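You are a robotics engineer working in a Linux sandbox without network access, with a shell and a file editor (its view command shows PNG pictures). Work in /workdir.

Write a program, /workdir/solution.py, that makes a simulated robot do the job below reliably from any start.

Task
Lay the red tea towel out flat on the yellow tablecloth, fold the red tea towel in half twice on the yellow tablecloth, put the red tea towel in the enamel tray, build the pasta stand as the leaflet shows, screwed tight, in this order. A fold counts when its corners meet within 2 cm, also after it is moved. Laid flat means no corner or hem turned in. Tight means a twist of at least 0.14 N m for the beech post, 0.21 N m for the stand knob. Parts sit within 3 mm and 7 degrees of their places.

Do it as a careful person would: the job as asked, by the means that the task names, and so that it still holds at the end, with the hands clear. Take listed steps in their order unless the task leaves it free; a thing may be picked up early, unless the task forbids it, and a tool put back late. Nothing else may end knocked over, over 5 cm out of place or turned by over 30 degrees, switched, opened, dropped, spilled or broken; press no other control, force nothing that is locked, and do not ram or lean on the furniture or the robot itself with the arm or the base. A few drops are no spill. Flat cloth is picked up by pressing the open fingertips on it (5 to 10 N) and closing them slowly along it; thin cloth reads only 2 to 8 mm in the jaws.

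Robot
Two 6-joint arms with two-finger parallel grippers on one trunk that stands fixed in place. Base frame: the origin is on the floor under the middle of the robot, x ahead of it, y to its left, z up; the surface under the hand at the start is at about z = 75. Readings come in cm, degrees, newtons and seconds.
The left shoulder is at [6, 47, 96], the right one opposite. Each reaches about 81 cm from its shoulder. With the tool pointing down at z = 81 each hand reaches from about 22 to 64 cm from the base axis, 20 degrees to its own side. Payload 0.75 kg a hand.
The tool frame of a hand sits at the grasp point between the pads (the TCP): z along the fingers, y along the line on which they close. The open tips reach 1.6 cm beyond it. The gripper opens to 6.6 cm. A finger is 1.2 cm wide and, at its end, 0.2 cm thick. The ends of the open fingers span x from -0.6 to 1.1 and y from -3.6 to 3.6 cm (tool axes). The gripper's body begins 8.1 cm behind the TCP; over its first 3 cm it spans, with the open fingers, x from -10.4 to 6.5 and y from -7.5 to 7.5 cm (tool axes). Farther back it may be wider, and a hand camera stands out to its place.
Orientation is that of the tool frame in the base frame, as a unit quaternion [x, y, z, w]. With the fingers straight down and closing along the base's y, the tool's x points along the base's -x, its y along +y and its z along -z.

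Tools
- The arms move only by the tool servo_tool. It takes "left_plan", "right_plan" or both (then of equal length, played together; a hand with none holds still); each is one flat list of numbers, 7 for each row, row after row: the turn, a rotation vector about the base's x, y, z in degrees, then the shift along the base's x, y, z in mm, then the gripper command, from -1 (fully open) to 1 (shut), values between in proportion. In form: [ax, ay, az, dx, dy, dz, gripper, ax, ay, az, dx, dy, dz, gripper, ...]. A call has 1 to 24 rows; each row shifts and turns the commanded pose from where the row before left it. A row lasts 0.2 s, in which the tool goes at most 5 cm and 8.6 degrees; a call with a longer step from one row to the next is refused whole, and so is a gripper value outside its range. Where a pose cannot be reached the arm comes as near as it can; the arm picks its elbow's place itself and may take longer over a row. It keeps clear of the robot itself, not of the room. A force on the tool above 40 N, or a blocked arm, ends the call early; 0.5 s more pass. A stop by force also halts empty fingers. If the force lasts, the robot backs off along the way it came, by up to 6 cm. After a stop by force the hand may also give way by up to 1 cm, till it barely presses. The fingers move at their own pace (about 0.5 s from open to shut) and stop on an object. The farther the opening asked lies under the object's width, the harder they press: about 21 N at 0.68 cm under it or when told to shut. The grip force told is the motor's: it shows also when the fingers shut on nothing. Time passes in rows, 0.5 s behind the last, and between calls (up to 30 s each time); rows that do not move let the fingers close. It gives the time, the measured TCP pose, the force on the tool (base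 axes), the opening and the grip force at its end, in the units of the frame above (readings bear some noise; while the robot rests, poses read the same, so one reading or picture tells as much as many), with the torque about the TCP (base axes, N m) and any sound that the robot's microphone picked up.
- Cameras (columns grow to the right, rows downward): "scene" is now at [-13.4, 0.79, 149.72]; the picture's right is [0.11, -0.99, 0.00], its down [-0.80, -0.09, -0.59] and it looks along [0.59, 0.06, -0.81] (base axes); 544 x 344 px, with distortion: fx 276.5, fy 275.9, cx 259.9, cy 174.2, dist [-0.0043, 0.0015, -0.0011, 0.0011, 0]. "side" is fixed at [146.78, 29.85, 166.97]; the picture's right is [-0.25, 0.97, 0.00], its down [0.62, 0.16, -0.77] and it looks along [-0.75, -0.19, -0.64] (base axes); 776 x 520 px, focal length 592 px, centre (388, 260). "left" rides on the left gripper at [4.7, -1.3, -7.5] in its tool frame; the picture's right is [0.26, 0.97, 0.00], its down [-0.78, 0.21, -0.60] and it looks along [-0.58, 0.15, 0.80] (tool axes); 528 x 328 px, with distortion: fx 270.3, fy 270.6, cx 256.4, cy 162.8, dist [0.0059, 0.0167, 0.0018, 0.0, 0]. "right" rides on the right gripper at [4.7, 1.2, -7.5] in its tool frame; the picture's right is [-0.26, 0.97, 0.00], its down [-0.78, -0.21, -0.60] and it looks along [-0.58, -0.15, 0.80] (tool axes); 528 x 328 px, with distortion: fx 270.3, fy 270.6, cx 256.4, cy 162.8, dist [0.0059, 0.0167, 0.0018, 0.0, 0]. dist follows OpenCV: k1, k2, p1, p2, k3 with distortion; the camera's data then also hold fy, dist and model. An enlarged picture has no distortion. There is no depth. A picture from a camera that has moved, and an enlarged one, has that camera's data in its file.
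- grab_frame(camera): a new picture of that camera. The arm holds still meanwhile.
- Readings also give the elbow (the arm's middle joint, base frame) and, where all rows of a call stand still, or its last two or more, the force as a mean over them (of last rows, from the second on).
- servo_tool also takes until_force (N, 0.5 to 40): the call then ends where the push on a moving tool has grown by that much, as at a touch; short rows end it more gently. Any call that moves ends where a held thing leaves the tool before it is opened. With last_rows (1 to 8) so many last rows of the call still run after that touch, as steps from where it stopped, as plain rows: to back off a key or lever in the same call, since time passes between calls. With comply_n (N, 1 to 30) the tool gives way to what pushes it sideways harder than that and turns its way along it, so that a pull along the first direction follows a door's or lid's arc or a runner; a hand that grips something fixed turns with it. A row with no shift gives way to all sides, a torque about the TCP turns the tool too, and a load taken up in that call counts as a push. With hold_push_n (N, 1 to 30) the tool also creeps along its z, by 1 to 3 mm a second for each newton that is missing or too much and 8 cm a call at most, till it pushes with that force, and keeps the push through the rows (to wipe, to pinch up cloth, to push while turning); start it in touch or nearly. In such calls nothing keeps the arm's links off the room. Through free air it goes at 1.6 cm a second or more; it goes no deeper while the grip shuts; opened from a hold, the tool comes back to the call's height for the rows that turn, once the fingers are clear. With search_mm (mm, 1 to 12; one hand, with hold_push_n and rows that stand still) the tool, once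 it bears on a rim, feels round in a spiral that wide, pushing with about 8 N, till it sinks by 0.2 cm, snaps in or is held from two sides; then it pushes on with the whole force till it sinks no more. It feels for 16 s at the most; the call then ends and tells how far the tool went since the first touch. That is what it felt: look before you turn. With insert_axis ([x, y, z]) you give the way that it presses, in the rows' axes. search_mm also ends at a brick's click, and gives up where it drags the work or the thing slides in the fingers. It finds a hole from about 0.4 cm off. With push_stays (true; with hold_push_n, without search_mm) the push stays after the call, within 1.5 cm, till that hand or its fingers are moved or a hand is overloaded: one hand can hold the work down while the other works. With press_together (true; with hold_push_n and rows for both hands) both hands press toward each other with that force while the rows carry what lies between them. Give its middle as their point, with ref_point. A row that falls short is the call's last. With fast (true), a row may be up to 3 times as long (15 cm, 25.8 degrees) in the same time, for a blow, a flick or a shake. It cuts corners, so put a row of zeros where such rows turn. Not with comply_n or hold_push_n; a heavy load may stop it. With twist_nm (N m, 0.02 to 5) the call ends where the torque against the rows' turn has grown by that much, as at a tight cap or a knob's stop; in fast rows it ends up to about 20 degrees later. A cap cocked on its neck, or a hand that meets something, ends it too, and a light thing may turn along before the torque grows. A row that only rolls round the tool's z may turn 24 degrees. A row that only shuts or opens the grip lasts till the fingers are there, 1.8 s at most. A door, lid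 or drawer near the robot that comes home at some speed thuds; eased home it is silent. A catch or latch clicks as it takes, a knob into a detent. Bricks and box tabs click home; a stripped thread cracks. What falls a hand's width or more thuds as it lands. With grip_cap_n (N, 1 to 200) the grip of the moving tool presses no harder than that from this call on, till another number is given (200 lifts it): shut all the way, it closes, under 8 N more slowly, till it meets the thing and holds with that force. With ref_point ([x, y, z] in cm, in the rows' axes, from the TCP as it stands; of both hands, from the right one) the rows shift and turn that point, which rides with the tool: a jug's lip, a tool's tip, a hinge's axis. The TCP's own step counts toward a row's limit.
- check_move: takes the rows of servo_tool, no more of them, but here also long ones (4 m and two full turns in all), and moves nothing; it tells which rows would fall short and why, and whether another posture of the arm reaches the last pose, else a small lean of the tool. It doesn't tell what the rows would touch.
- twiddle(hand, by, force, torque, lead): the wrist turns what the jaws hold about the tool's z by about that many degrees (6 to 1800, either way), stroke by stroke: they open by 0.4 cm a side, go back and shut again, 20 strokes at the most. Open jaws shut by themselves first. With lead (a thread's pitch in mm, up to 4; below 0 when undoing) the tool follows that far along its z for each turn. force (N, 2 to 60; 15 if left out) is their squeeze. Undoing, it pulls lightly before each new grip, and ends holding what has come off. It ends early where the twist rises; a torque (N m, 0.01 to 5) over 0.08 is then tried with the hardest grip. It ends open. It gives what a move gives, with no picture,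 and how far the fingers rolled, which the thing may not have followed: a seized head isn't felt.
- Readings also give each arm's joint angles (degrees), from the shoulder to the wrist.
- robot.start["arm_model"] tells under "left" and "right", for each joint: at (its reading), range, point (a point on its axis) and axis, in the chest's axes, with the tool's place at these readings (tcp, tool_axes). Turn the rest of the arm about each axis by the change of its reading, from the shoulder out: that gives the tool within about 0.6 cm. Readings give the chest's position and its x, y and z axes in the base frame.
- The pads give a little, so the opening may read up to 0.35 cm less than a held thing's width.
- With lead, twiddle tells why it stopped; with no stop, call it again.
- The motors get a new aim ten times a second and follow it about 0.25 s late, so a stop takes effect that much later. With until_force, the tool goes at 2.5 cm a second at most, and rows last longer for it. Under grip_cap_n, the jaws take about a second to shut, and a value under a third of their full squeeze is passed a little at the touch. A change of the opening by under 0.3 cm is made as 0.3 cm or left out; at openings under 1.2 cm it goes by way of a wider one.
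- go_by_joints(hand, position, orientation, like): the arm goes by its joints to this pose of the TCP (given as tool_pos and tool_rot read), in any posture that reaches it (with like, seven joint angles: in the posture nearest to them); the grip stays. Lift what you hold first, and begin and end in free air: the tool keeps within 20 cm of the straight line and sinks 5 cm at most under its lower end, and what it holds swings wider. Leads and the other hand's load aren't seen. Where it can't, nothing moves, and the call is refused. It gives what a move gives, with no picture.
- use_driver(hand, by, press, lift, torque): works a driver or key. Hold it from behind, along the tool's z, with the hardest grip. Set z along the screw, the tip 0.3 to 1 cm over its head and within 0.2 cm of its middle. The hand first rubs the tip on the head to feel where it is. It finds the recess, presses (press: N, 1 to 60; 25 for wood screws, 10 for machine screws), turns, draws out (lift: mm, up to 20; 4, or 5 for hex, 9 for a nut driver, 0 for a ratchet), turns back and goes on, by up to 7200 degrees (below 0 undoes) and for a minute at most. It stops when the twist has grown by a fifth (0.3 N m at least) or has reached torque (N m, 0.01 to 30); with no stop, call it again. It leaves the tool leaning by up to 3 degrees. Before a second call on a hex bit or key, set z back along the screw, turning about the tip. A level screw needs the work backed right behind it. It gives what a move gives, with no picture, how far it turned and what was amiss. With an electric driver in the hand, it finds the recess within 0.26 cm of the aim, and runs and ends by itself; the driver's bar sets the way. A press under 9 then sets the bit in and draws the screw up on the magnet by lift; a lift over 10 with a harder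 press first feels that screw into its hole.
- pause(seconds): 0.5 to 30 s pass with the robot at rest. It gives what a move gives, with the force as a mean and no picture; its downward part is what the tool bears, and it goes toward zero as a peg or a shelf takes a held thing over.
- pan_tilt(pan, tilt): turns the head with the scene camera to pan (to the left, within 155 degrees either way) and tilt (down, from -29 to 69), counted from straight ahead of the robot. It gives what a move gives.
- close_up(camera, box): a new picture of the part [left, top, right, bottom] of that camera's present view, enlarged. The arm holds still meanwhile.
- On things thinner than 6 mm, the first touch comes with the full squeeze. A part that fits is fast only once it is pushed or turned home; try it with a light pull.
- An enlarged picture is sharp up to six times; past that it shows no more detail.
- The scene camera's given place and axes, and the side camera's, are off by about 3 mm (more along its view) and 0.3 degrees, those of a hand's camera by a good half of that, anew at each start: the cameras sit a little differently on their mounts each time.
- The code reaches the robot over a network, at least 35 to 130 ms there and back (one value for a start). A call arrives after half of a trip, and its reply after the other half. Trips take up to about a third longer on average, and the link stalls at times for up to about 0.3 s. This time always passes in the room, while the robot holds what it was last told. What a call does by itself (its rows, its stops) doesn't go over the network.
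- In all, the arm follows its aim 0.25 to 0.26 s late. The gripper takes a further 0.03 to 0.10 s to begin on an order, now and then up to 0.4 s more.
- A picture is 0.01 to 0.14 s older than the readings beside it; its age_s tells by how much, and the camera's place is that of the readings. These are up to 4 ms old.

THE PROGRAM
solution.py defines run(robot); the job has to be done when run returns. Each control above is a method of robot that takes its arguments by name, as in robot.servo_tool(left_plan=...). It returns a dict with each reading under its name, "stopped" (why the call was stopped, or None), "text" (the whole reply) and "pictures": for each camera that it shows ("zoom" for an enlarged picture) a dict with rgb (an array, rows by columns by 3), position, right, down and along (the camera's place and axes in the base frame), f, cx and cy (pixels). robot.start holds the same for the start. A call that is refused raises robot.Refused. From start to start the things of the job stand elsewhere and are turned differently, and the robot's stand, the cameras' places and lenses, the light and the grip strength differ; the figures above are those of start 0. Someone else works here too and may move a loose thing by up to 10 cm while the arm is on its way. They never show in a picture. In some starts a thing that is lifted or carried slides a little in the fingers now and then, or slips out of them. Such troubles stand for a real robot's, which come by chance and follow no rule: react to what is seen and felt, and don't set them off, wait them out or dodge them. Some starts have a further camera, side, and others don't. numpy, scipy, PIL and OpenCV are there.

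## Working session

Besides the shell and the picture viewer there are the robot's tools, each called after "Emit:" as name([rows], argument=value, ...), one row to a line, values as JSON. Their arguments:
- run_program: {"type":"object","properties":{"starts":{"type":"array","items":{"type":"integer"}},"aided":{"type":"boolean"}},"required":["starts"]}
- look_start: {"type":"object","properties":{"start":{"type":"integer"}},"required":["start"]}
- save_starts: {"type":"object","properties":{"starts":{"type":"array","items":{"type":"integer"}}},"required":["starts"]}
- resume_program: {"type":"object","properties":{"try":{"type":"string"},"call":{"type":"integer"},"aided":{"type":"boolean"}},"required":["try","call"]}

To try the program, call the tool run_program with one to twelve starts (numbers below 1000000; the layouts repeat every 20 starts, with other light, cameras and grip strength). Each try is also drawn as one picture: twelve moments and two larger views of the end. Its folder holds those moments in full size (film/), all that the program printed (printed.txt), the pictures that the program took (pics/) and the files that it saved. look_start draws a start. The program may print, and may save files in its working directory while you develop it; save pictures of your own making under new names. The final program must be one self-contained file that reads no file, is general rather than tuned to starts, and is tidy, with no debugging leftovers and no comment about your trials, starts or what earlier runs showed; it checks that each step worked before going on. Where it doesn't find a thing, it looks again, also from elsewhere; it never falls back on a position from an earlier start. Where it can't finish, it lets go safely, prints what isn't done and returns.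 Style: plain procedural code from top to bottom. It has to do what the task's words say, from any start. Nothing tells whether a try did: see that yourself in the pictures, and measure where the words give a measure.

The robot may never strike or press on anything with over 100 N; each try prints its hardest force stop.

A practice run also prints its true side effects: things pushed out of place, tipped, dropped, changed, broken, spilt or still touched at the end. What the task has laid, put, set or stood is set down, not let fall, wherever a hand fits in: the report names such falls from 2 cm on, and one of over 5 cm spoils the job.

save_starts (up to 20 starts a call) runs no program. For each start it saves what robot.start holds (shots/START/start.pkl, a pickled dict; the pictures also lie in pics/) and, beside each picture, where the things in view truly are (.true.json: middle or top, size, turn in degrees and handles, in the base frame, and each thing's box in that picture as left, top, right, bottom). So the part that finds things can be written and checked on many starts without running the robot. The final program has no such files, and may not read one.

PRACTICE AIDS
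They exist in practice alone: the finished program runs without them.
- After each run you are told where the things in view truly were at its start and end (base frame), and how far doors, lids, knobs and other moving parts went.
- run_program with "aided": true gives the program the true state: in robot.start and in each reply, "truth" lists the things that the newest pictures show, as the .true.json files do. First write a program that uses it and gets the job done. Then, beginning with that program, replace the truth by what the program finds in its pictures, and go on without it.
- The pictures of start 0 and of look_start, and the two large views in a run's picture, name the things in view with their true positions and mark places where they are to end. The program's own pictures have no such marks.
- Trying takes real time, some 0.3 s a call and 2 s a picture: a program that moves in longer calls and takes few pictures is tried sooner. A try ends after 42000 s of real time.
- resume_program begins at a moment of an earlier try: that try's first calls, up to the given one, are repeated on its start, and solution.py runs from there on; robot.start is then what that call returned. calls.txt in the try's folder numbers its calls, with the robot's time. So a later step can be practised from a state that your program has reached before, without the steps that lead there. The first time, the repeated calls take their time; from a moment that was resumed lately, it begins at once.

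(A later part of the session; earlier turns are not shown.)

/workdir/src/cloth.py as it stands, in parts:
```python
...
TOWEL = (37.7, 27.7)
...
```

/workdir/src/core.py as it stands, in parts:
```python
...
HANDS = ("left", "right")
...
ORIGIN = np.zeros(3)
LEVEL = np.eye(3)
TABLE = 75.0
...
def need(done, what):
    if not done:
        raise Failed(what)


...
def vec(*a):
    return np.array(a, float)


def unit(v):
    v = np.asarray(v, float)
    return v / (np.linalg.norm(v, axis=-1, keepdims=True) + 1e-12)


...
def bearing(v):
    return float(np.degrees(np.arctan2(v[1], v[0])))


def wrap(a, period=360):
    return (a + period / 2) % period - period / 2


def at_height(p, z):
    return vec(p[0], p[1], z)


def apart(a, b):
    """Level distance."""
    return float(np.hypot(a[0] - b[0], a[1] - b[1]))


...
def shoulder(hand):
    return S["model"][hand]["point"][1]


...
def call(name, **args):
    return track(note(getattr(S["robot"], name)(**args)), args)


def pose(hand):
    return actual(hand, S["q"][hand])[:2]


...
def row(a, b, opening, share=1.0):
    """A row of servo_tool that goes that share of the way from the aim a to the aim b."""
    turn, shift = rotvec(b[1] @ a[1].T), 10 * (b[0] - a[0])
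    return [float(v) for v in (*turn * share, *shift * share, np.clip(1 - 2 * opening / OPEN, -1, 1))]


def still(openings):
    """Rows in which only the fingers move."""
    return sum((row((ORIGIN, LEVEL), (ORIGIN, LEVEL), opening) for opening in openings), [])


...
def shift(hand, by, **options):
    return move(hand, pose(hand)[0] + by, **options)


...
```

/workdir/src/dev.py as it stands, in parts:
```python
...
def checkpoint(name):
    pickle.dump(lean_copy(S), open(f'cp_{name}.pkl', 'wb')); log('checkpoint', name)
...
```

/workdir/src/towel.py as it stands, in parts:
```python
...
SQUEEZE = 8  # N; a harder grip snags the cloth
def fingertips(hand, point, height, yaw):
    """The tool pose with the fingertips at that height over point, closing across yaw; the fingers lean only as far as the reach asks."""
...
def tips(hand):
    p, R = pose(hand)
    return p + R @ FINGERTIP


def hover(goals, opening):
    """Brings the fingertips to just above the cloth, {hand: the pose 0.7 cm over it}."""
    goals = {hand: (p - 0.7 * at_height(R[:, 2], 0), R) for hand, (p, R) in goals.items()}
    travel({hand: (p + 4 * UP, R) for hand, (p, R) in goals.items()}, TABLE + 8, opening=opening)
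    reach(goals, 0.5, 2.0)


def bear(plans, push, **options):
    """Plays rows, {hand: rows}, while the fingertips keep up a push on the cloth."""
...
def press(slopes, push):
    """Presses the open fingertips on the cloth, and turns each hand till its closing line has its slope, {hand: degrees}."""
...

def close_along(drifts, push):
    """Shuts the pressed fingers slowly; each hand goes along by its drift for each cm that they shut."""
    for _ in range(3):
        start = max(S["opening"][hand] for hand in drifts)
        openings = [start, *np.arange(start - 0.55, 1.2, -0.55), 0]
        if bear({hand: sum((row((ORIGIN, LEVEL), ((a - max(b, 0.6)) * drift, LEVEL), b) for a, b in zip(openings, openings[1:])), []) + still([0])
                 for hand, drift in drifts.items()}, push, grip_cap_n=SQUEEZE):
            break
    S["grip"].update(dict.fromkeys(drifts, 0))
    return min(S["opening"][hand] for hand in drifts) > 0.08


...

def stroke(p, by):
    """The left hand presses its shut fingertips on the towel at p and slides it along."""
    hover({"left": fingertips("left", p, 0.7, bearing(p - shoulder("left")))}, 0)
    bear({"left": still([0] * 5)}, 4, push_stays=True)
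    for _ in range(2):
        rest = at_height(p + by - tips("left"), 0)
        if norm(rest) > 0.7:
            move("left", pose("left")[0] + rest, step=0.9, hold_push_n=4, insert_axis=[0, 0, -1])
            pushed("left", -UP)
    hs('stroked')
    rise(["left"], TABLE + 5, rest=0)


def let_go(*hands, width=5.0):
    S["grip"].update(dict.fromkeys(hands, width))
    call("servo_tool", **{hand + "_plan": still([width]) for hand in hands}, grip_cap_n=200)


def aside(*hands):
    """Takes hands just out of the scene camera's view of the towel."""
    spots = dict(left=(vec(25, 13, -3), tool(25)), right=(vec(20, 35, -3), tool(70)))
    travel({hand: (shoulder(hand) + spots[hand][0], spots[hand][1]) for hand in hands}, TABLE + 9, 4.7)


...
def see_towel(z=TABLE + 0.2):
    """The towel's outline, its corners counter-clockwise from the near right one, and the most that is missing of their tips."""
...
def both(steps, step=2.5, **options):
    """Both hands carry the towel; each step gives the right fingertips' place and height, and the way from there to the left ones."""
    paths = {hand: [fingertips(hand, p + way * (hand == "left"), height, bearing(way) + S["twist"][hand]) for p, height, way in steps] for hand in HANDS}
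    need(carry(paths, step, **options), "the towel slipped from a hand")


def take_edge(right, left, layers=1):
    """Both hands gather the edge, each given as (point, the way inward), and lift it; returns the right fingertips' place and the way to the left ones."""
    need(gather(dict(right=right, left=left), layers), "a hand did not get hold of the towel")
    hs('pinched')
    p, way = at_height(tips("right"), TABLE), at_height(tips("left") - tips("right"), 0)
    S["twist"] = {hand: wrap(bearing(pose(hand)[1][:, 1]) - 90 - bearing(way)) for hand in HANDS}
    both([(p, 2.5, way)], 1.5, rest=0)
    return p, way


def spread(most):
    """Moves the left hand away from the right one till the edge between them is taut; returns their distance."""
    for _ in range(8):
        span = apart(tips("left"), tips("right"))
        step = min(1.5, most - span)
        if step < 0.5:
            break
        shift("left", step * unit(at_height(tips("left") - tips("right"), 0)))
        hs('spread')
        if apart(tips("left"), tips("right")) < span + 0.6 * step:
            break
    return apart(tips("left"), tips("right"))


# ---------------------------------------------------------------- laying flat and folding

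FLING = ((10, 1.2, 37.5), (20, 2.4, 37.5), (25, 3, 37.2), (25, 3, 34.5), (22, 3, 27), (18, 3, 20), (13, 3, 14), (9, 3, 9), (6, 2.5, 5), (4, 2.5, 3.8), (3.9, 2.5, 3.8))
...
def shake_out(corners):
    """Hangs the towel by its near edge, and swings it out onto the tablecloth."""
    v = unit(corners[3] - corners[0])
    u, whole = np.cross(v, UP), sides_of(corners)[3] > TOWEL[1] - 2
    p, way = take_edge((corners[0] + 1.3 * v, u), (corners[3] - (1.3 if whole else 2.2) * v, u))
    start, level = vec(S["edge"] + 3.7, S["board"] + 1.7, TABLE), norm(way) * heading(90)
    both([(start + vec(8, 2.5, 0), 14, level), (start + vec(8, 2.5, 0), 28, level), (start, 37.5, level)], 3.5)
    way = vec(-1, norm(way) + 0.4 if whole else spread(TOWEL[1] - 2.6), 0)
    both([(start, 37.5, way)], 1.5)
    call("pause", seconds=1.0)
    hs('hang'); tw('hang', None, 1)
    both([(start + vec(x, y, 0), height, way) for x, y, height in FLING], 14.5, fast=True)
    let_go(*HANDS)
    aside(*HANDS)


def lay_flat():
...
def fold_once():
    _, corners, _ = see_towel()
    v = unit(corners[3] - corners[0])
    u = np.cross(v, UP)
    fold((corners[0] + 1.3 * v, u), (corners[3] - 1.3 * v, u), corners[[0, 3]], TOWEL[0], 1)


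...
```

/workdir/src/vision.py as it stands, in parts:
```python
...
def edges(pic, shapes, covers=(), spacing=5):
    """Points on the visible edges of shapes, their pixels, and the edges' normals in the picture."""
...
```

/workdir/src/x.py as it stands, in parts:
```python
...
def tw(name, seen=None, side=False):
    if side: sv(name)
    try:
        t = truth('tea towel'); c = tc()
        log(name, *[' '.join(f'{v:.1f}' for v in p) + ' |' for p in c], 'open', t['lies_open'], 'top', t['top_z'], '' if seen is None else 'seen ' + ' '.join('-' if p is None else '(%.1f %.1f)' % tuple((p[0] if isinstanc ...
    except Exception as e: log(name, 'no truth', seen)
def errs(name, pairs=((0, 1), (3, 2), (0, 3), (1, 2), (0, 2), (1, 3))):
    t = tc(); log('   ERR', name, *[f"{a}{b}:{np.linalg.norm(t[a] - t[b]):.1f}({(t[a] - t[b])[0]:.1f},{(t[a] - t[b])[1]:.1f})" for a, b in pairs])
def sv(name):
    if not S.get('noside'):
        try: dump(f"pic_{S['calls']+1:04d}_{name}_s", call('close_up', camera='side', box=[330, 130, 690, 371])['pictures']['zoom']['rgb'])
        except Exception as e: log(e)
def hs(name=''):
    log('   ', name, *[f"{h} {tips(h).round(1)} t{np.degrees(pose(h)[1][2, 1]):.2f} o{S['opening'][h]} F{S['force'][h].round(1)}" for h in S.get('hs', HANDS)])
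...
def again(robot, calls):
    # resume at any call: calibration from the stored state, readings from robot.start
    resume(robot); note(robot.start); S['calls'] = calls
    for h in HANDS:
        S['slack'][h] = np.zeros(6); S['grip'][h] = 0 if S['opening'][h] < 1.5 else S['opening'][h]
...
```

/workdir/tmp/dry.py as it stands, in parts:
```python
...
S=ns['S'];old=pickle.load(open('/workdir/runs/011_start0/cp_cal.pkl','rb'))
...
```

```bash
cd /workdir && cat src/cloth.py src/x.py src/dev.py src/e22.py mk.sh lg.sh build.py
```

```text
# ---------------------------------------------------------------- seeing the towel

AREA, CELL = ((16, 80), (-2, 70)), 0.2
TOWEL = (37.7, 27.7)
TRAY, RIM = (24.6, 19.1), 2.9


def disc(radius):
    n = 2 * int(round(radius / CELL)) + 1
    return cv2.getStructuringElement(cv2.MORPH_ELLIPSE, (n, n))


def cells(points):
    """Rows and columns in a map of the area."""
    return (np.asarray(points)[..., :2] - vec(AREA[0][0], AREA[1][0])) / CELL


def places(cells, z=TABLE):
    xy = np.asarray(cells) * CELL + vec(AREA[0][0], AREA[1][0])
    return np.concatenate([xy, np.full_like(xy[..., :1], z)], -1)


def largest(mask):
    """The outline of the largest patch of a map, as rows and columns."""
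    outlines = cv2.findContours(mask.astype(np.uint8), cv2.RETR_EXTERNAL, cv2.CHAIN_APPROX_NONE)[0]
    return max(outlines, key=cv2.contourArea)[:, 0, ::-1] if outlines else np.zeros((0, 2), int)


def filled(outline, like):
    return cv2.fillPoly(np.zeros(like.shape[:2], np.uint8), [np.round(outline[:, ::-1]).astype(np.int32)], 1) > 0


def tints(rgb, shown):
    """How much redder, bluer and lighter than the tablecloth each place is."""
    r, g, b = np.log(cv2.GaussianBlur(rgb.astype(np.float32) + 6, (0, 0), 0.7)).transpose(2, 0, 1)
    yellow = shown & (r - g < 0.35) & (g - b > 0.2) & (r > 4.7)
    return [c - np.median(c[yellow if yellow.any() else shown]) for c in (r - g, b - g, r)]


def table_map(pic, z=TABLE + 0.2):
    """Maps of where the picture shows the towel and the bare tablecloth."""
    rgb, _, shown = top_view(pic, z, CELL, AREA)
    redder, bluer, lighter = tints(rgb, shown)
    red = shown & (redder > 0.3) & (bluer > 0.12) & (lighter > -1.1)
    checks = largest(cv2.morphologyEx(red.astype(np.uint8), cv2.MORPH_CLOSE, disc(1.3)))
    towel = np.zeros_like(red)
    if len(checks) > 40:
        core = filled(checks, red)
        near = cv2.dilate(core.astype(np.uint8), disc(1.0)) > 0
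        usual = np.median(bluer[core])
        pale = (bluer > 0.55 * usual) & (bluer < usual + 0.09) & (lighter > -0.33)
        towel = filled(largest(cv2.morphologyEx((core | near & pale).astype(np.uint8), cv2.MORPH_OPEN, disc(0.2))), red)
    bare = shown & (abs(redder) < 0.2) & (bluer < 0.13 + 0.25 * np.minimum(lighter, 0))
    return dict(towel=towel, bare=bare, shown=shown, rgb=rgb, tints=(redder, bluer, lighter))


def four_corners(outline):
    """The four points of an outline that span the most of it, counter-clockwise from above."""
    hull = outline[ConvexHull(outline).vertices].astype(float)
    gap = hull[None] - hull[:, None]
    side = gap[:, :, None, 0] * gap[:, None, :, 1] - gap[:, :, None, 1] * gap[:, None, :, 0]
    a, c = np.unravel_index(np.argmax(side.max(2) - side.min(2)), side.shape[:2])
    return hull[[a, side[a, c].argmin(), c, side[a, c].argmax()]]


def corner_at(outline, guess, a, b):
    """The corner near guess whose edges leave it along a and b, and how much of its tip is missing; or None."""
    near = outline[np.linalg.norm(outline - guess, axis=1) < 10]
    if len(near) < 30:
        return None
    tip, sides = near[np.argmin(near @ (a + b))], []
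    for along, inward in ((a, b), (b, a)):
        far, off = (outline - tip) @ along, (outline - tip) @ inward
        on = (far > 3) & (far < 8) & (abs(off) < 3)
        if on.sum() < 12:
            return None
        slope, first = np.polyfit(far[on], off[on], 1)
        sides.append((tip + first * inward, along + slope * inward))
    (p, u), (q, v) = sides
    corner = p + u * np.linalg.lstsq(np.c_[u, -v], q - p, rcond=None)[0][0]
    return corner, np.linalg.norm(near - corner, axis=1).min()


def sharp_corners(outline, corners):
    """The corners of a four-sided outline more exactly, and the most that is missing of their tips."""
    found = [corner_at(outline, corners[k], unit(corners[k - 1] - corners[k]), unit(corners[k - 3] - corners[k])) or (corners[k], 9.0) for k in range(4)]
    return np.array([p if cut < 2 else corner for (p, cut), corner in zip(found, corners)]), max(cut for _, cut in found)


def free_area(m):
    """Where the table begins along x, and where the board with the stand's parts ends along y."""
    _, bluer, lighter = m["tints"]
    seen = m["shown"] & ~(cv2.dilate(m["towel"].astype(np.uint8), disc(1.0)) > 0)
    found = []
    for axis, tint, box in ((0, lighter, ((17, 8), (30, 60))), (1, lighter / 3 - bluer, ((30, -1), (56, 20)))):
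        (top, left), (bottom, right) = cells(box).astype(int)
        steps = np.ma.masked_array(cv2.Sobel(cv2.GaussianBlur(tint, (0, 0), 1.5), -1, axis, 1 - axis), ~seen)[top:bottom, left:right]
        found.append(box[0][axis] + CELL * np.argmax(steps.filled(0).mean(1 - axis)) + 0.3)
    return found


def tray_in(pic):
    """The middle of the tray and the way its length points, from its blue rim; or None."""
    m = table_map(pic, TABLE + RIM)
    redder, bluer, lighter = m["tints"]
    white = (m["shown"] & (bluer > 0.2) & (redder < 0.02) & (lighter > -0.45) & ~m["towel"]).astype(np.uint8)
    outline = largest(cv2.morphologyEx(white, cv2.MORPH_OPEN, disc(1.5)))
    if len(outline) < 200:
        return None
    dish = filled(outline[ConvexHull(outline).vertices], white)
    blue = np.clip(bluer - redder - np.median((bluer - redder)[dish]), 0, 0.2)
    box = cv2.boxPoints(cv2.minAreaRect(outline.astype(np.float32)))
    way = bearing(max(box[1] - box[0], box[2] - box[1], key=norm))
    best = at_height(places(box.mean(0)), TABLE), wrap(way, 180)
    for step in (0.5, 0.15):
        line = np.arange(-6, 7) * step
        tries = [(best[0] + vec(x, y, 0), best[1] + 2 * a) for x in line for y in line for a in line[::2]]
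        scores = sample(cv2.GaussianBlur(blue, (0, 0), 0.8 * step / CELL), cells([border(*t, TRAY, 2) for t in tries])[..., ::-1]).mean(1)
        best = tries[np.argmax(scores)]
    return best if scores.max() > 0.03 else None


def rectangle(middle, yaw, size):
    """Corners counter-clockwise from the near right one."""
    return middle + np.array([a * size[0] * heading(yaw) + b * size[1] * heading(yaw + 90) for a, b in ((-1, -1), (1, -1), (1, 1), (-1, 1))]) / 2


def border(middle, yaw, size, gap=0.0):
    """Points along the sides of a rectangle, but not within gap of its corners."""
    corners = rectangle(middle, yaw, size)
    ends = [(a + gap * unit(b - a), b - gap * unit(b - a)) for a, b in zip(corners, np.roll(corners, -1, 0))]
    return np.vstack([np.linspace(a, b, 14) for a, b in ends])
OFF = vec(0.4, 0.25, 0)
def tc():
    t = truth('tea towel'); c = np.array(t['own_corners'])[[1, 2, 3, 0]] + OFF
    return c
def tw(name, seen=None, side=False):
    if side: sv(name)
    try:
        t = truth('tea towel'); c = tc()
        log(name, *[' '.join(f'{v:.1f}' for v in p) + ' |' for p in c], 'open', t['lies_open'], 'top', t['top_z'], '' if seen is None else 'seen ' + ' '.join('-' if p is None else '(%.1f %.1f)' % tuple((p[0] if isinstance(p, tuple) else p)[:2]) for p in seen))
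    except Exception as e: log(name, 'no truth', seen)
def errs(name, pairs=((0, 1), (3, 2), (0, 3), (1, 2), (0, 2), (1, 3))):
    t = tc(); log('   ERR', name, *[f"{a}{b}:{np.linalg.norm(t[a] - t[b]):.1f}({(t[a] - t[b])[0]:.1f},{(t[a] - t[b])[1]:.1f})" for a, b in pairs])
def sv(name):
    if not S.get('noside'):
        try: dump(f"pic_{S['calls']+1:04d}_{name}_s", call('close_up', camera='side', box=[330, 130, 690, 371])['pictures']['zoom']['rgb'])
        except Exception as e: log(e)
def hs(name=''):
    log('   ', name, *[f"{h} {tips(h).round(1)} t{np.degrees(pose(h)[1][2, 1]):.2f} o{S['opening'][h]} F{S['force'][h].round(1)}" for h in S.get('hs', HANDS)])
def fresh(robot):
    old = pickle.loads(zlib.decompress(base64.b64decode(STATE)))
    setup(robot); mount_cameras(robot.start)
    for k in ('errors', 'mount', 'parts'): S[k] = old[k]
    follow(lines({'left': [(shoulder('left') + vec(27, 12, 3), tool(20))], 'right': [(shoulder('right') + vec(22, 33, 3), tool(50))]}, 4.5)); point_head(8, 50)
def again(robot, calls):
    # resume at any call: calibration from the stored state, readings from robot.start
    resume(robot); note(robot.start); S['calls'] = calls
    for h in HANDS:
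        S['slack'][h] = np.zeros(6); S['grip'][h] = 0 if S['opening'][h] < 1.5 else S['opening'][h]
def tp(name):
    if name == 'rod':
        h = truth('hub'); rods = [o for o in S['truth'] if 'rod' in o['name'] and o['centre'][2] > 80]
        return h and log('   rods', *[f"{bearing(vec(*o['centre']) - h['centre']):.0f}:{ROD + FACE - apart(o['centre'], h['centre']):.2f}/{o['tilt']}" for o in rods])
    for o in S['truth']:
        if name in o['name']: log('   true', o['name'], np.array(o['centre']) + OFF, {k: v for k, v in o.items() if k not in ('name', 'centre', 'size', 'box')})
def sz(name, p, r=15):
    try:
        c = prepared(call('grab_frame', camera='side')['pictures']['side']) if 'side' not in S['lens'] else S['lens']['side']
        S['lens']['side'] = c; u = project(c, p); w = max(r * c['f'] / norm(p - c['eye']), 44)
        dump(f"pic_{S['calls']+1:04d}_{name}_s", call('close_up', camera='side', box=[int(u[0] - 1.49 * w), int(u[1] - w), int(u[0] + 1.49 * w), int(u[1] + w)])['pictures']['zoom']['rgb'])
    except Exception as e: log(e)
def text(r): log('   |', ' '.join(l for l in r['text'].split('\n') if not any(k in l for k in ('_tool_', 'elbow', 'joint', 'chest', 'head pan', 'time_s', 'right_')))[:600])


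import pickle, base64, zlib, traceback, time
np.set_printoptions(precision=2, suppress=True, linewidth=200)
T0 = time.time()
def log(*a):
    with open('log.txt', 'a') as f:
        print(f"[{S.get('reply', {}).get('time_s', 0):.0f}#{S.get('calls', 0)} {time.time()-T0:.0f}]", *[round(x, 2) if isinstance(x, float) else x for x in a], file=f)
def lean_copy(x):
    if isinstance(x, dict):
        return {k: lean_copy(v) for k, v in x.items() if k not in ('robot', 'pictures', 'truth') and not isinstance(k, tuple) and not (k == 'rgb' and 'eye' in x)}
    if isinstance(x, list): return [lean_copy(v) for v in x]
    return x
def checkpoint(name):
    pickle.dump(lean_copy(S), open(f'cp_{name}.pkl', 'wb')); log('checkpoint', name)
def dump(name, x):
    pickle.dump(x, open(name + '.pkl', 'wb'))
def call(name, **args):
    r = track(note(getattr(S["robot"], name)(**args)), args)
    S['calls'] = S.get('calls', 0) + 1
    if 'truth' in r: S['truth'] = r['truth']
    if r.get('stopped'): log('  stopped:', name, str(r['stopped'])[:150])
    return r
def truth(name=None):
    t = S['truth']; t = t['things'] if isinstance(t, dict) else t
    return t if name is None else next((o for o in t if name in o['name']), None)
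def resume(robot):
    if not STATE: return False
    S.clear(); S.update(pickle.loads(zlib.decompress(base64.b64decode(STATE)))); S['robot'] = robot
    S.setdefault('held', {}); S.setdefault('built', []); S.setdefault('filled', []); S.setdefault('strays', set()); S.setdefault('aim', {h: forward(h, S['q'][h] + S['slack'][h])[1] for h in HANDS})
    return True
def keep(name, pic):
    dump(f"pic_{S['calls']:04d}_{name}", {k: v for k, v in pic.items() if not isinstance(k, tuple)})
    return pic
_look = look
def look(camera, *a, **k):
    return keep(camera, _look(camera, *a, **k))
_follow = follow
def follow(ways, *a, **k):
    before = {h: (S['q'][h].copy(), S['slack'][h].copy()) for h in ways}
    r = _follow(ways, *a, **k)
    with open('moves.pkl', 'ab') as f:
        pickle.dump((S['calls'], before, {h: np.array(w) for h, w in ways.items()}, {h: (S['q'][h], S['slack'][h], S['force'][h], r[h + '_moment']) for h in ways}, k), f)
    return r
def text2(r):
    for l in r['text'].split('\n'):
        if any(k in l.lower() for k in ('sound', 'click', 'crack', 'thud', 'heard')): log('   |', l[:200])
def begin(robot, hands=HANDS):
    if resume(robot): return
    setup(robot); mount_cameras(robot.start); survey()
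    log({k: v[0] for k, v in S['parts'].items()})
    for hand in hands:
        r = calibrate(hand, VIEWS[hand]); log(hand, len(r) // 6, S['errors'][hand], float(np.sqrt((r ** 2).mean())))
        park(hand)
    checkpoint('cal')

def run(robot):
    fresh(robot); make_room(); checkpoint('room')
    lay_flat(); checkpoint('flat')
    fold_once(); see_towel(); errs('fold1', ((0, 1), (3, 2))); sv('fold1'); checkpoint('fold1')
#!/bin/sh
# mk.sh EXP [cp]: x.py + exp
cat src/x.py src/$1.py > src/_e.py && python3 build.py _e ${2:-runs/011_start0/cp_cal.pkl}
#!/bin/sh
r=${3:-$(ls -d runs/* | tail -1)}; date +%H:%M; echo $r; sed -e 's/  */ /g' -e "s/'foot_top_z'/z/" -e "s/'yaw': //" -e "s/'tilt': /t/" -e 's/true [a-z]* /T/' -e 's/stopped: servo_tool stopped in/STOP/' -e 's/; the commanded.*//' -e 's/\[ /[/g' -e 's/ \]/]/g' -e 's/^\[\([0-9]*\)#\([0-9]*\) [0-9]*\]/\1#\2/' $r/log.txt | grep -v "${1:-zzzz}" | cut -c1-${2:-170}; grep -A12 Traceback $r/printed.txt | tail -5
import sys,zlib,base64,pickle
# build.py exp [checkpoint.pkl]
parts=['core','vision','parts','cloth','towel','stand','main']
import os
s=''.join(open(f'src/{p}.py').read() for p in parts if os.path.exists(f'src/{p}.py'))
if len(sys.argv)>1:
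    st=''
    if len(sys.argv)>2:
        raw=open(sys.argv[2],'rb').read();st=base64.b64encode(zlib.compress(raw)).decode();print('call',pickle.loads(raw)['calls'])
    s+=open('src/dev.py').read()+f'STATE={st!r}\n'+open(f'src/{sys.argv[1]}.py').read()
open('solution.py','w').write(s);compile(s,'solution.py','exec')
```

```bash
cd /workdir && ls runs/052_start0 && cat runs/052_start0/calls.txt | cut -c1-260 && ./lg.sh zzzz 220 | tail -40
```

```text
calls.txt
cp_room.pkl
film
film.png
log.txt
moves.pkl
pic_0004_scene.pkl
pic_0011_scene.pkl
pic_0018_scene.pkl
pics
printed.txt
solution.py
1 2.5 s servo_tool
2 3.6 s pan_tilt
3 3.7 s grab_frame
4 3.8 s close_up
5 6.2 s servo_tool
6 7.6 s servo_tool
7 8.8 s servo_tool
8 11.2 s servo_tool
9 12.9 s servo_tool
10 15.1 s servo_tool
11 15.2 s close_up
12 18.7 s servo_tool
13 20.1 s servo_tool
14 21.7 s servo_tool
15 24.2 s servo_tool
16 25.4 s servo_tool
17 28.8 s servo_tool
18 28.9 s close_up
19 32.6 s servo_tool
20 34.0 s servo_tool
21 35.2 s servo_tool
22 36.8 s servo_tool
23 38.0 s servo_tool
24 40.8 s servo_tool
25 42.4 s servo_tool
13:42
runs/052_start0
4#4 22.5 11.7 (array([39.91, 48.84, 75.]), np.float64(15.524102210998535))
15#10 checkpoint room
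15#11 seen 28.8 21.6 75.1 | 64.2 22.1 75.1 | 62.0 36.5 75.1 | 30.6 34.6 75.1 | open 0.52 top 78.6 seen (29.4 21.6) (65.4 20.6) (62.0 36.2) (31.6 38.0)
15#11 flat? [2.6 12.4 6.18 10.94] 0.5 0.51
22#14 bear left [31. 23.2 75.] t0.11 o0.0 F[0.5 0.4 6.] right [27.7 -14.5 97.8] t1.10 o6.59 F[4.6 6. 1.4]
24#15 stroked left [29.1 17.6 75.] t0.23 o0.0 F[-1.8 6.2 7.5] right [27.7 -14.5 97.8] t1.10 o6.59 F[3.8 6.6 1.9]
29#18 seen 27.0 16.1 75.1 | 64.1 22.1 75.1 | 62.2 36.4 75.1 | 30.8 34.6 75.1 | open 0.63 top 78.5 seen (27.4 16.2) (65.6 20.6) (62.2 36.2) (31.6 38.4)
29#18 flat? [-0.72 11.69 6.09 5.04] 0.63 0.63
37#22 bear left [33. 35.5 75.] t-1.41 o6.23 F[-0.1 0.8 9.3] right [29.5 16.5 75.4] t-0.19 o6.3 F[-0.8 -3.4 6.8]
38#23 bear left [32.7 35.6 75.1] t-0.24 o6.37 F[-1.5 1.4 8.8] right [29.5 16.5 75.4] t-0.45 o6.34 F[-5.4 -15.9 16.6]
41#24 bear left [35.2 35. 75.1] t0.29 o1.33 F[-6. 1.9 10.2] right [31.3 16.3 75.4] t-0.09 o1.84 F[-9.4 -9.3 6.6]
41#24 pinched left [35.2 35. 75.1] t0.29 o1.33 F[-6. 1.9 10.2] right [31.3 16.3 75.4] t-0.09 o1.84 F[-9.4 -9.3 6.6]
42#25 STOP row 3 (right hand): the held thing left the tool
  File "solution.py", line 1330, in lay_flat
    shake_out(corners)
    ~~~~~~~~~^^^^^^^^^
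  File "solution.py", line 1307, in shake_out
    p, way = take_edge((corners[0] + 1.3 * v, u), (corners[3] - (1.3 if whole else 2.2) * v, u))
```

```bash
cd /workdir && python3 - <<'EOF'
import re
s=open('src/towel.py').read()
old=s[s.index('def close_along'):s.index('def stroke')]
new='''def close_along(drifts, push, gentle):
    """Shuts the pressed fingers slowly, those of the gentle hands with less force; each hand goes along by its drift for each cm that they shut."""
    for _ in range(3):
        start = max(S["opening"][hand] for hand in drifts)
        openings = [start, *np.arange(start - 0.55, 1.2, -0.55), 0]
        plans = {hand: [row((ORIGIN, LEVEL), ((a - max(b, 0.6)) * drift, LEVEL), max(b, 1.25 * (hand in gentle))) for a, b in zip(openings, openings[1:])]
                 for hand, drift in drifts.items()}
        if bear({hand: sum(rows, []) + [0.0] * 6 + rows[-1][6:] for hand, rows in plans.items()}, push):
            break
    if gentle:
        bear({hand: still([0] * 3) for hand in gentle}, 1.5, grip_cap_n=SQUEEZE)
    S["grip"].update(dict.fromkeys(drifts, 0))
    return min(S["opening"][hand] for hand in drifts) > 0.08


def gather(edges, layers=1, gentle=(), bite=5.4, gap=0.9):
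    """Takes the cloth by its edge, {hand: (point, the way inward)}: one finger pins it, and the other sweeps the edge up to that."""
    goals, slopes = {}, {}
    for hand, (point, inward) in edges.items():
        out = bearing(point - shoulder(hand)) + 50 * (hand == "left")
        goals[hand] = fingertips(hand, point + (bite - gap) / 2 * inward, 0.7, out + wrap(bearing(inward) + 90 - out, 180))
        slopes[hand] = (0.8 * layers - 0.3) * np.sign(goals[hand][1][:, 1] @ inward)
    hover(goals, bite + gap)
    press(slopes, 7)
    return close_along({hand: inward / 2 for hand, (_, inward) in edges.items()}, 7, gentle)


'''
s=s.replace(old,new)
s=s.replace('def take_edge(right, left, layers=1):','def take_edge(right, left, layers=1, gentle=()):').replace('need(gather(dict(right=right, left=left), layers),','need(gather(dict(right=right, left=left), layers, gentle),')
s=s.replace('(corners[3] - (1.3 if whole else 2.2) * v, u))','(corners[3] - (1.3 if whole else 2.2) * v, u), 1, () if whole else ("left",))')
open('src/towel.py','w').write(s)
EOF
cat > src/e23.py <<'EOF'

def run(robot):
    again(robot, 18)
    lay_flat(); checkpoint('flat'); sv('flat')
    fold_once(); see_towel(); errs('fold1', ((0, 1), (3, 2))); sv('fold1'); checkpoint('fold1')
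EOF
./mk.sh e23 runs/052_start0/cp_room.pkl; cat tmp/d2.py; cat tmp/d2x.py
```

```text
call 10
exec(open('/workdir/tmp/dry.py').read())
seq=eval(sys.argv[1]); n=[0]
def pts(a): return np.c_[np.reshape(a,(-1,2)),np.full(len(a)//2,75.)]
def see_():
    c=pts(seq[min(n[0],len(seq)-1)]); n[0]+=1; print('see',c[:,:2].ravel()); return np.vstack([np.linspace(a,b,40) for a,b in zip(c,np.roll(c,-1,0))]),c,0.2
def close_(d,p):
    for h in d:
        pp,RR=ns['pose'](h); ns['move'](h,pp+5.7*d[h]-0.6*ns['UP'],RR); S['opening'][h]=.3
    return True
S.update(edge=22.3,board=11.6,tray=(np.array([40,48.,75]),10))
no=lambda *a,**k:0
ns.update(tw=no,see_towel=see_,again=no,fresh=no,keep=no,errs=no,press=no,bear=no,close_along=close_,see_table=no,free_area=lambda m:(22.3,11.6),table_map=no,tray_in=lambda p:S['tray'],
  free_corners=lambda m,a,b,w:np.array([m-w/2*a,m+w/2*a])+b)
exec(open('/workdir/tmp/d2x.py').read())
ns['run'](R)
```

```bash
cd /workdir && sed -i 's/def close_(d,p):/def close_(d,p,*a):/' tmp/d2.py && python3 tmp/d2.py "[(27.4,16.2,65.6,20.6,62.2,36.2,31.6,38.4),(23.5,14,61.2,14,61.2,41.7,23.5,41.7)]" 2>&1 | tail -12 | cut -c1-200
```

```text
see [23.5 14.  61.2 14.  61.2 41.7 23.5 41.7]
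travel right 15 maxstep 7.0 lo [ 60.  13.  46.   1.  56. -25.] hi [ 70.  57.  99.  10.  69. -11.] [25.7 15.  79.7]
travel left 15 maxstep 8.0 lo [-28.  -9. 126.   2.  33.  -6.] hi [ 18.  -4. 151.   3.  62. 105.] [25.8 40.4 79.7]
both left 13 maxstep 7.0 lo [ 13. -29. 107.   3.  28. 101.] hi [ 16.   5. 146.   3. 101. 104.] [ 25.8  40.6 109.5]
both right 13 maxstep 3.0 lo [ 68.  32.  45.   1.  54. -23.] hi [ 72.  61.  48.   1.  60. -19.] [ 25.8  15.  109.5]
both left 18 maxstep 3.0 lo [  8. -29.  97.   3.  64.  96.] hi [ 16.  16. 108.   3. 101. 104.] [47.2 40.6 88.9]
both right 18 maxstep 3.0 lo [ 56.  32.  43.   1.  31. -35.] hi [ 72.  56.  50.   1.  60. -19.] [47.1 15.  88.8]
both left 11 maxstep 4.0 lo [ 8.  3. 99.  3. 36. 96.] hi [ 12.  16. 136.   3.  64.  99.] [33.3 40.6 79.5]
both right 11 maxstep 4.0 lo [ 56.  54.  43.   1.  32. -35.] hi [ 66.  59.  47.   1.  49. -25.] [33.3 15.  79.5]
travel left 13 maxstep 9.0 lo [-28.  -9. 126.   2.  45.  -6.] hi [ 12.   0. 134.   3.  62. 100.] [30.7 59.9 91.4]
travel right 13 maxstep 7.0 lo [ 60.  13.  45.   1.  53. -25.] hi [ 66.  56.  99.   1.  69. -11.] [ 25.9 -12.3  91.4]
see [23.5 14.  61.2 14.  61.2 41.7 23.5 41.7]
```

Emit:
resume_program(try="052_start0", call=18, aided=true)

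```text
start 0: the program crashed; ended at 55 s after 16 calls; force stops 0; side effects: towel tray was pushed out of place; pasta towel is still touched; picture: runs/053_start0/film.png
truly, at the start (base frame, cm): red tea towel middle [46.5, 27.4, 76.0], its own corners [[29.7, 34.5, 75.1], [28.4, 21.3, 75.1], [63.8, 21.8, 75.1], [61.5, 36.3, 75.1]], 51% lying open; yellow tablecloth top [58.6, 16.1, 75.0], turned -90.0 degrees; towel tray top [39.6, 48.6, 75.4], turned -75.0 degrees; marble foot middle [50.1, 3.1, 77.6], turned -90.0 degrees; walnut hub middle [34.6, 5.1, 77.0], turned -90.0 degrees; brass washer middle [49.1, -12.9, 76.9], turned -90.0 degrees; drying rod middle [36.1, -2.4, 77.1], turned -90.0 degrees; drying rod middle [36.1, -6.2, 77.1], turned -90.0 degrees; drying rod middle [36.1, -10.0, 77.1], turned -90.0 degrees; drying rod middle [36.1, -13.8, 77.1], turned -90.0 degrees; drying rod middle [36.1, -17.6, 77.1], turned -90.0 degrees; drying rod middle [36.1, -21.4, 77.1], turned -90.0 degrees; drying rod middle [36.1, -25.2, 77.1], turned -90.0 degrees; drying rod middle [36.1, -29.0, 77.1], turned -90.0 degrees; beech post middle [55.6, -17.8, 77.7], turned 0.0 degrees; stand knob middle [49.1, -20.9, 77.4], turned -90.0 degrees
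truly, at the end (base frame, cm): red tea towel middle [26.2, 38.4, 95.3], its own corners [[25.3, 36.7, 111.2], [32.2, 44.6, 96.0], [26.0, 37.5, 75.1], [32.9, 39.9, 82.7]], 10% lying open; yellow tablecloth top [58.6, 16.1, 75.0], turned -90.0 degrees; towel tray top [39.7, 55.2, 75.4], turned -90.0 degrees; marble foot middle [50.1, 3.1, 77.6], turned -90.0 degrees; walnut hub middle [34.6, 5.1, 77.0], turned -90.0 degrees; brass washer middle [49.1, -12.9, 76.9], turned -90.0 degrees; drying rod middle [36.1, -2.4, 77.1], turned -90.0 degrees; drying rod middle [36.1, -6.2, 77.1], turned -90.0 degrees; drying rod middle [36.1, -10.0, 77.1], turned -90.0 degrees; drying rod middle [36.1, -13.8, 77.1], turned -90.0 degrees; drying rod middle [36.1, -17.6, 77.1], turned -90.0 degrees; drying rod middle [36.1, -21.4, 77.1], turned -90.0 degrees; drying rod middle [36.1, -25.2, 77.1], turned -90.0 degrees; drying rod middle [36.1, -29.0, 77.1], turned -90.0 degrees; beech post middle [55.6, -17.8, 77.7], turned 0.0 degrees; stand knob middle [49.1, -20.9, 77.4], turned -90.0 degrees
Traceback (most recent call last):
  File "solution.py", line 2089, in run
    lay_flat(); checkpoint('flat'); sv('flat')
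    ~~~~~~~~^^
  File "solution.py", line 1333, in lay_flat
    shake_out(corners)
    ~~~~~~~~~^^^^^^^^^
  File "solution.py", line 1314, in shake_out
    both([(start, 37.5, way)], 1.5)
    ~~~~^^^^^^^^^^^^^^^^^^^^^^^^^^^
  File "solution.py", line 1255, in both
    need(carry(paths, step, **options), "the towel slipped from a hand")
    ~~~~^^^^^^^^^^^^^^^^^^^^^^^^^^^^^^^^^^^^^^^^^^^^^^^^^^^^^^^^^^^^^^^^
  File "solution.py", line 31, in need
    raise Failed(what)
<run_path>.Failed: the towel slipped from a hand
```

```bash
cd /workdir && ./lg.sh zzzz 220 | tail -60; ls $(ls -d runs/* | tail -1)
```

```text
13:49
runs/053_start0
29#19 seen 27.0 16.1 75.1 | 64.1 22.1 75.1 | 62.2 36.4 75.1 | 30.8 34.6 75.1 | open 0.63 top 78.5 seen (27.4 16.2) (65.6 20.6) (62.2 36.2) (31.6 38.4)
29#19 flat? [-0.69 11.69 6.2 5.03] 0.57 0.63
37#23 bear left [33. 35.6 75.] t-1.16 o6.23 F[-0.6 0.7 10.6] right [29.4 16.6 75.4] t-0.58 o6.3 F[-3.8 -11.4 6.8]
38#24 bear left [32.8 35.6 75.1] t-0.56 o6.41 F[-0. -0.6 11.7] right [29.4 16.6 75.4] t-0.58 o6.3 F[-5. -15.5 10.2]
41#25 bear left [35.1 35.2 75.1] t0.19 o1.19 F[-6.3 1.6 10.2] right [30.5 16.9 75.4] t0.04 o0.25 F[-10. -10.8 9.9]
43#26 bear left [35.2 35.3 75.2] t0.27 o0.4 F[-3.4 1.1 3.7] right [30.5 16.9 75.4] t0.04 o0.25 F[-10.6 -12.3 10.1]
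43#26 pinched left [35.2 35.3 75.2] t0.27 o0.4 F[-3.4 1.1 3.7] right [30.5 16.9 75.4] t0.04 o0.25 F[-10.6 -12.3 10.1]
49#29 spread left [26.5 33.8 113.] t-0.88 o0.4 F[2.8 -3.6 2.2] right [26.7 14.6 112.8] t-16.40 o0.25 F[0.5 -0.7 -4.]
50#30 spread left [26.4 35.2 113.] t-0.67 o0.4 F[3. -3. 3.6] right [26.7 14.6 112.8] t-16.40 o0.25 F[-0.9 -1. -4.6]
51#31 spread left [26.5 36.5 113.] t-0.50 o0.4 F[4.2 -5.7 3.] right [26.4 14.7 112.8] t-16.35 o0.25 F[0. 2.5 -3.1]
52#32 spread left [26.4 37.6 113.] t-0.26 o0.4 F[5. -10.6 3.3] right [26.1 14.8 112.9] t-16.19 o0.25 F[-0.1 6.7 -2.9]
53#33 STOP row 2 (right hand): the held thing left the tool
53#33 spread left [26.5 39.8 113.] t-0.71 o0.4 F[-0.6 0.4 0.] right [26.3 14.7 112.8] t-16.21 o0.0 F[-2.3 -6.5 -4.9]
  File "solution.py", line 1333, in lay_flat
    shake_out(corners)
    ~~~~~~~~~^^^^^^^^^
  File "solution.py", line 1314, in shake_out
    both([(start, 37.5, way)], 1.5)
calls.txt
film
film.png
log.txt
moves.pkl
pic_0019_scene.pkl
pics
printed.txt
solution.py
```

```bash
cd /workdir && python3 - <<'EOF'
s=open('src/towel.py').read()
old=s[s.index('def spread'):s.index('# ---------------------------------------------------------------- laying flat')]
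new='''def spread(most):
    """Moves the left hand away from the right one till that feels the pull of the edge between them; returns their distance."""
    way, slack = unit(at_height(tips("left") - tips("right"), 0)), S["force"]["right"]
    while apart(tips("left"), tips("right")) < most and (S["force"]["right"] - slack) @ way < 2.5 and min(S["opening"].values()) > 0.08:
        need(not shift("left", 1.1 * way)["stopped"], "the towel slipped from a hand")
        hs('spread')
    return apart(tips("left"), tips("right")) - 0.2


'''
s=s.replace(old,new)
open('src/towel.py','w').write(s)
EOF
cat > src/e23.py <<'EOF'

def run(robot):
    again(robot, 28); S['twist'] = {hand: wrap(bearing(pose(hand)[1][:, 1]) - 90 - 90) for hand in HANDS}
    start = vec(S["edge"] + 3.7, S["board"] + 1.7, TABLE)
    hs('start')
    way = vec(-1, spread(TOWEL[1] - 3.2), 0)
    both([(start, 37.5, way)], 1.5)
    call("pause", seconds=1.0)
    hs('hang'); tw('hang', None, 1)
    both([(start + vec(x, y, 0), height, way) for x, y, height in FLING], 14.5, fast=True)
    let_go(*HANDS)
    aside(*HANDS)
    sv('flung')
    lay_flat(); checkpoint('flat'); sv('flat')
    fold_once(); see_towel(); errs('fold1', ((0, 1), (3, 2))); sv('fold1'); checkpoint('fold1')
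EOF
sed -i 's/spread(TOWEL\[1\] - 2.6)/spread(TOWEL[1] - 3.2)/' src/towel.py
./mk.sh e23 runs/052_start0/cp_room.pkl; sed -n 24,34p runs/053_start0/calls.txt
```

```text
call 10
24 38.2 s servo_tool
25 41.0 s servo_tool
26 43.1 s servo_tool
27 44.3 s servo_tool
28 47.8 s servo_tool
29 49.0 s servo_tool
30 50.0 s servo_tool
31 51.0 s servo_tool
32 52.0 s servo_tool
33 53.4 s servo_tool
34 54.8 s servo_tool
```

Emit:
resume_program(try="053_start0", call=28, aided=true)

```text
start 0: the program crashed; ended at 147 s after 57 calls; force stops 0; side effects: towel tray was pushed out of place; pasta towel is still touched; picture: runs/054_start0/film.png
truly, at the start (base frame, cm): red tea towel middle [46.5, 27.4, 76.0], its own corners [[29.7, 34.5, 75.1], [28.4, 21.3, 75.1], [63.8, 21.8, 75.1], [61.5, 36.3, 75.1]], 51% lying open; yellow tablecloth top [58.6, 16.1, 75.0], turned -90.0 degrees; towel tray top [39.6, 48.6, 75.4], turned -75.0 degrees; marble foot middle [50.1, 3.1, 77.6], turned -90.0 degrees; walnut hub middle [34.6, 5.1, 77.0], turned -90.0 degrees; brass washer middle [49.1, -12.9, 76.9], turned -90.0 degrees; drying rod middle [36.1, -2.4, 77.1], turned -90.0 degrees; drying rod middle [36.1, -6.2, 77.1], turned -90.0 degrees; drying rod middle [36.1, -10.0, 77.1], turned -90.0 degrees; drying rod middle [36.1, -13.8, 77.1], turned -90.0 degrees; drying rod middle [36.1, -17.6, 77.1], turned -90.0 degrees; drying rod middle [36.1, -21.4, 77.1], turned -90.0 degrees; drying rod middle [36.1, -25.2, 77.1], turned -90.0 degrees; drying rod middle [36.1, -29.0, 77.1], turned -90.0 degrees; beech post middle [55.6, -17.8, 77.7], turned 0.0 degrees; stand knob middle [49.1, -20.9, 77.4], turned -90.0 degrees
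truly, at the end (base frame, cm): red tea towel middle [38.5, 28.1, 75.2], its own corners [[23.7, 40.5, 75.1], [32.2, 14.9, 75.4], [57.2, 16.3, 75.1], [54.0, 44.1, 75.1]], 84% lying open; yellow tablecloth top [58.6, 16.1, 75.0], turned -90.0 degrees; towel tray top [39.7, 55.2, 75.4], turned -90.0 degrees; marble foot middle [50.1, 3.1, 77.6], turned -90.0 degrees; walnut hub middle [34.6, 5.1, 77.0], turned -90.0 degrees; brass washer middle [49.1, -12.9, 76.9], turned -90.0 degrees; drying rod middle [36.1, -2.4, 77.1], turned -90.0 degrees; drying rod middle [36.1, -6.2, 77.1], turned -90.0 degrees; drying rod middle [36.1, -10.0, 77.1], turned -90.0 degrees; drying rod middle [36.1, -13.8, 77.1], turned -90.0 degrees; drying rod middle [36.1, -17.6, 77.1], turned -90.0 degrees; drying rod middle [36.1, -21.4, 77.1], turned -90.0 degrees; drying rod middle [36.1, -25.2, 77.1], turned -90.0 degrees; drying rod middle [36.1, -29.0, 77.1], turned -90.0 degrees; beech post middle [55.6, -17.8, 77.7], turned 0.0 degrees; stand knob middle [49.1, -20.9, 77.4], turned -90.0 degrees
Traceback (most recent call last):
  File "solution.py", line 2094, in run
    lay_flat(); checkpoint('flat'); sv('flat')
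    ~~~~~~~~^^
  File "solution.py", line 1328, in lay_flat
    shake_out(corners)
    ~~~~~~~~~^^^^^^^^^
  File "solution.py", line 1305, in shake_out
    p, way = take_edge((corners[0] + 1.3 * v, u), (corners[3] - (1.3 if whole else 2.2) * v, u), 1, () if whole else ("left",))
             ~~~~~~~~~^^^^^^^^^^^^^^^^^^^^^^^^^^^^^^^^^^^^^^^^^^^^^^^^^^^^^^^^^^^^^^^^^^^^^^^^^^^^^^^^^^^^^^^^^^^^^^^^^^^^^^^^^
  File "solution.py", line 1264, in take_edge
    both([(p, 2.5, way)], 1.5, rest=0)
    ~~~~^^^^^^^^^^^^^^^^^^^^^^^^^^^^^^
  File "solution.py", line 1255, in both
    need(carry(paths, step, **options), "the towel slipped from a hand")
    ~~~~^^^^^^^^^^^^^^^^^^^^^^^^^^^^^^^^^^^^^^^^^^^^^^^^^^^^^^^^^^^^^^^^
  File "solution.py", line 31, in need
    raise Failed(what)
<run_path>.Failed: the towel slipped from a hand
```

```bash
cd /workdir && ./lg.sh zzzz 220 | tail -70; ls $(ls -d runs/* | tail -1)
```

```text
13:59
runs/054_start0
48#28 start left [26.5 32.3 112.8] t-0.84 o0.4 F[1.2 -0.4 -3.2] right [26.7 14.6 112.8] t-16.38 o0.25 F[-0.5 -1.6 -4.1]
49#29 spread left [26.3 33.5 113.6] t-1.57 o0.4 F[3.9 -3.2 2.3] right [26.7 14.6 112.8] t-16.39 o0.25 F[-0.8 -0.6 -4.]
50#30 spread left [26.1 34.5 113.6] t-1.66 o0.4 F[4.8 -2.6 3.8] right [26.7 14.6 112.8] t-16.39 o0.25 F[-0.1 -0.9 -3.7]
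51#31 spread left [26.2 35.5 113.6] t-1.59 o0.4 F[3.1 -4.1 2.4] right [26.6 14.6 112.8] t-16.39 o0.25 F[0.6 -0.7 -4.8]
52#32 spread left [26.2 36.4 113.6] t-1.23 o0.4 F[2.3 -6.5 2.6] right [26.4 14.7 112.8] t-16.35 o0.25 F[0. 2.4 -3.6]
55#34 hang left [25.4 35. 112.3] t0.37 o0.4 F[0.5 -2.6 2.4] right [26.1 13.2 114.] t-14.04 o0.25 F[4.1 15.8 5.5]
55#35 hang 26.2 13.1 113.6 | 26.3 16.6 79.8 | 28.8 41.5 82.2 | 26.0 33.0 111.8 | open 0.08 top 115.7 
64#40 seen 23.8 16.1 75.1 | 61.8 18.4 75.1 | 58.7 46.0 75.1 | 27.1 37.5 75.1 | open 0.96 top 77.6 seen (24.2 16.2) (61.4 18.6) (58.4 45.8) (26.8 41.6)
64#40 flat? [-0.07 -0.26 4.16 1.93] 1.33 0.92
71#43 bear left [27.3 40.4 75.] t-0.51 o6.26 F[1.2 -0.3 3.9] right [26.3 17.5 75.5] t-0.88 o6.3 F[-2.1 -5.9 4.4]
73#44 bear left [27.3 40.5 75.] t-0.59 o6.23 F[-1.3 0.1 12.2] right [26.4 17.5 75.5] t-0.91 o6.3 F[-4.1 -11.4 8.9]
74#45 bear left [27.3 40.5 75.] t-0.61 o6.26 F[-0.3 0.5 11.6] right [26.4 17.7 75.5] t-0.59 o6.3 F[-3.6 -10.4 8.8]
77#46 bear left [29.5 40.4 75.] t0.15 o0.83 F[-9.5 0.2 14.7] right [28.4 17.9 75.5] t-0.11 o0.29 F[-6.2 -11.7 8.9]
77#46 pinched left [29.5 40.4 75.] t0.15 o0.83 F[-9.5 0.2 14.7] right [28.4 17.9 75.5] t-0.11 o0.29 F[-6.2 -11.7 8.9]
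84#50 hang left [25.3 36.2 112.6] t-0.40 o0.29 F[4.4 -2.1 3.2] right [25.9 13.3 112.7] t-15.10 o0.29 F[3.9 12.6 5.]
84#51 hang 25.9 11.9 112.4 | 26.0 16.1 79.7 | 28.8 40.4 83.0 | 25.6 33.9 111.1 | open 0.1 top 115.3 
93#55 seen 25.2 15.4 75.1 | 60.5 17.6 75.1 | 56.3 45.2 75.1 | 24.1 40.4 75.1 | open 0.91 top 78.6 seen (25.4 15.8) (60.2 17.6) (55.8 45.2) (26.0 41.4)
93#55 flat? [4.19 -0.52 5.77 3.23] 0.69 0.85
102#59 bear left [27. 38. 75.] t-0.85 o6.3 F[1.8 -0.3 3.] right [29.1 17. 75.6] t-0.19 o6.34 F[2.7 4.8 8.9]
103#60 bear left [27. 38. 75.] t-0.77 o6.3 F[-1.7 1.7 14.4] right [29.2 17.1 75.6] t-0.31 o6.34 F[3.7 6.5 11.]
106#61 bear left [29.2 38.3 75.] t-0.02 o1.15 F[-7.4 0.8 13.6] right [31.4 17.6 75.6] t-1.10 o0.32 F[-7.3 -11.6 9.8]
109#62 bear left [29.3 38.4 75.] t0.13 o0.22 F[-2. 0.5 5.2] right [31.4 17.6 75.6] t-1.14 o0.32 F[-7.9 -11.7 9.5]
109#62 pinched left [29.3 38.4 75.] t0.13 o0.22 F[-2. 0.5 5.2] right [31.4 17.6 75.6] t-1.14 o0.32 F[-7.9 -11.7 9.5]
115#65 spread left [26.7 35.1 112.6] t-0.46 o0.22 F[3.9 -2.3 2.] right [27.1 14.6 112.9] t-14.18 o0.29 F[0.6 -1.3 -4.3]
116#66 spread left [26.7 36.3 112.7] t-0.45 o0.22 F[3.4 -2.8 2.6] right [27.1 14.6 112.9] t-14.18 o0.29 F[0.6 -1. -5.3]
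117#67 spread left [26.7 37.3 112.7] t-0.26 o0.22 F[4. -2.4 2.8] right [27. 14.6 112.9] t-14.17 o0.29 F[0.4 -1.2 -3.9]
118#68 spread left [26.6 38.1 112.6] t-0.04 o0.22 F[3.8 -5.6 3.2] right [26.7 14.7 113.2] t-14.12 o0.29 F[-1.2 1.5 -3.9]
121#70 hang left [25.1 36.7 112.5] t-0.23 o0.22 F[4.6 -4.5 2.7] right [26.2 13.4 112.5] t-14.95 o0.29 F[3.9 15.6 5.7]
121#71 hang 26.4 13.1 108.3 | 26.1 15.6 81.7 | 26.3 42.1 84.8 | 24.3 40.0 113.1 | open 0.07 top 116.8 
130#75 seen 30.5 14.8 75.1 | 57.9 16.9 75.1 | 54.4 44.5 75.1 | 24.2 41.5 75.1 | open 0.88 top 76.8 seen (26.8 14.2) (57.6 17.0) (54.0 44.4) (21.8 40.4)
130#75 flat? [6.9 -0.5 4.56 1.12] 0.63 0.82
139#80 bear left [23.6 39.9 78.9] t-0.33 o6.26 F[1.4 0.4 2.9] right [29.1 16.2 75.6] t-0.80 o6.3 F[-2.6 -5.8 3.8]
140#81 bear left [23.6 39.9 78.4] t-0.28 o6.26 F[1.2 -0.6 3.7] right [29.2 16.3 75.5] t-0.92 o6.26 F[-4.9 -9.7 8.8]
141#82 bear left [23.7 39.9 77.9] t-0.91 o6.26 F[2. 0.4 6.] right [29.2 16.4 75.6] t-0.72 o6.26 F[-5.8 -11.7 9.]
142#83 bear left [23.7 39.8 77.7] t-0.77 o6.19 F[2.5 -0.5 5.3] right [29.2 16.4 75.6] t-0.72 o6.26 F[-5.8 -12. 9.3]
145#84 bear left [25.3 40.5 76.4] t0.60 o1.26 F[-3.6 1.1 3.1] right [30.9 17.1 75.6] t-0.36 o1.58 F[-8.6 -11.6 9.9]
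145#84 pinched left [25.3 40.5 76.4] t0.60 o1.26 F[-3.6 1.1 3.1] right [30.9 17.1 75.6] t-0.36 o1.58 F[-8.6 -11.6 9.9]
  File "solution.py", line 1328, in lay_flat
    shake_out(corners)
    ~~~~~~~~~^^^^^^^^^
  File "solution.py", line 1305, in shake_out
    p, way = take_edge((corners[0] + 1.3 * v, u), (corners[3] - (1.3 if whole else 2.2) * v, u), 1, () if whole else ("left",))
calls.txt
film
film.png
log.txt
moves.pkl
pic_0035_hang_s.pkl
pic_0039_flung_s.pkl
pic_0040_scene.pkl
pic_0051_hang_s.pkl
pic_0055_scene.pkl
pic_0071_hang_s.pkl
pic_0075_scene.pkl
pics
printed.txt
solution.py
```

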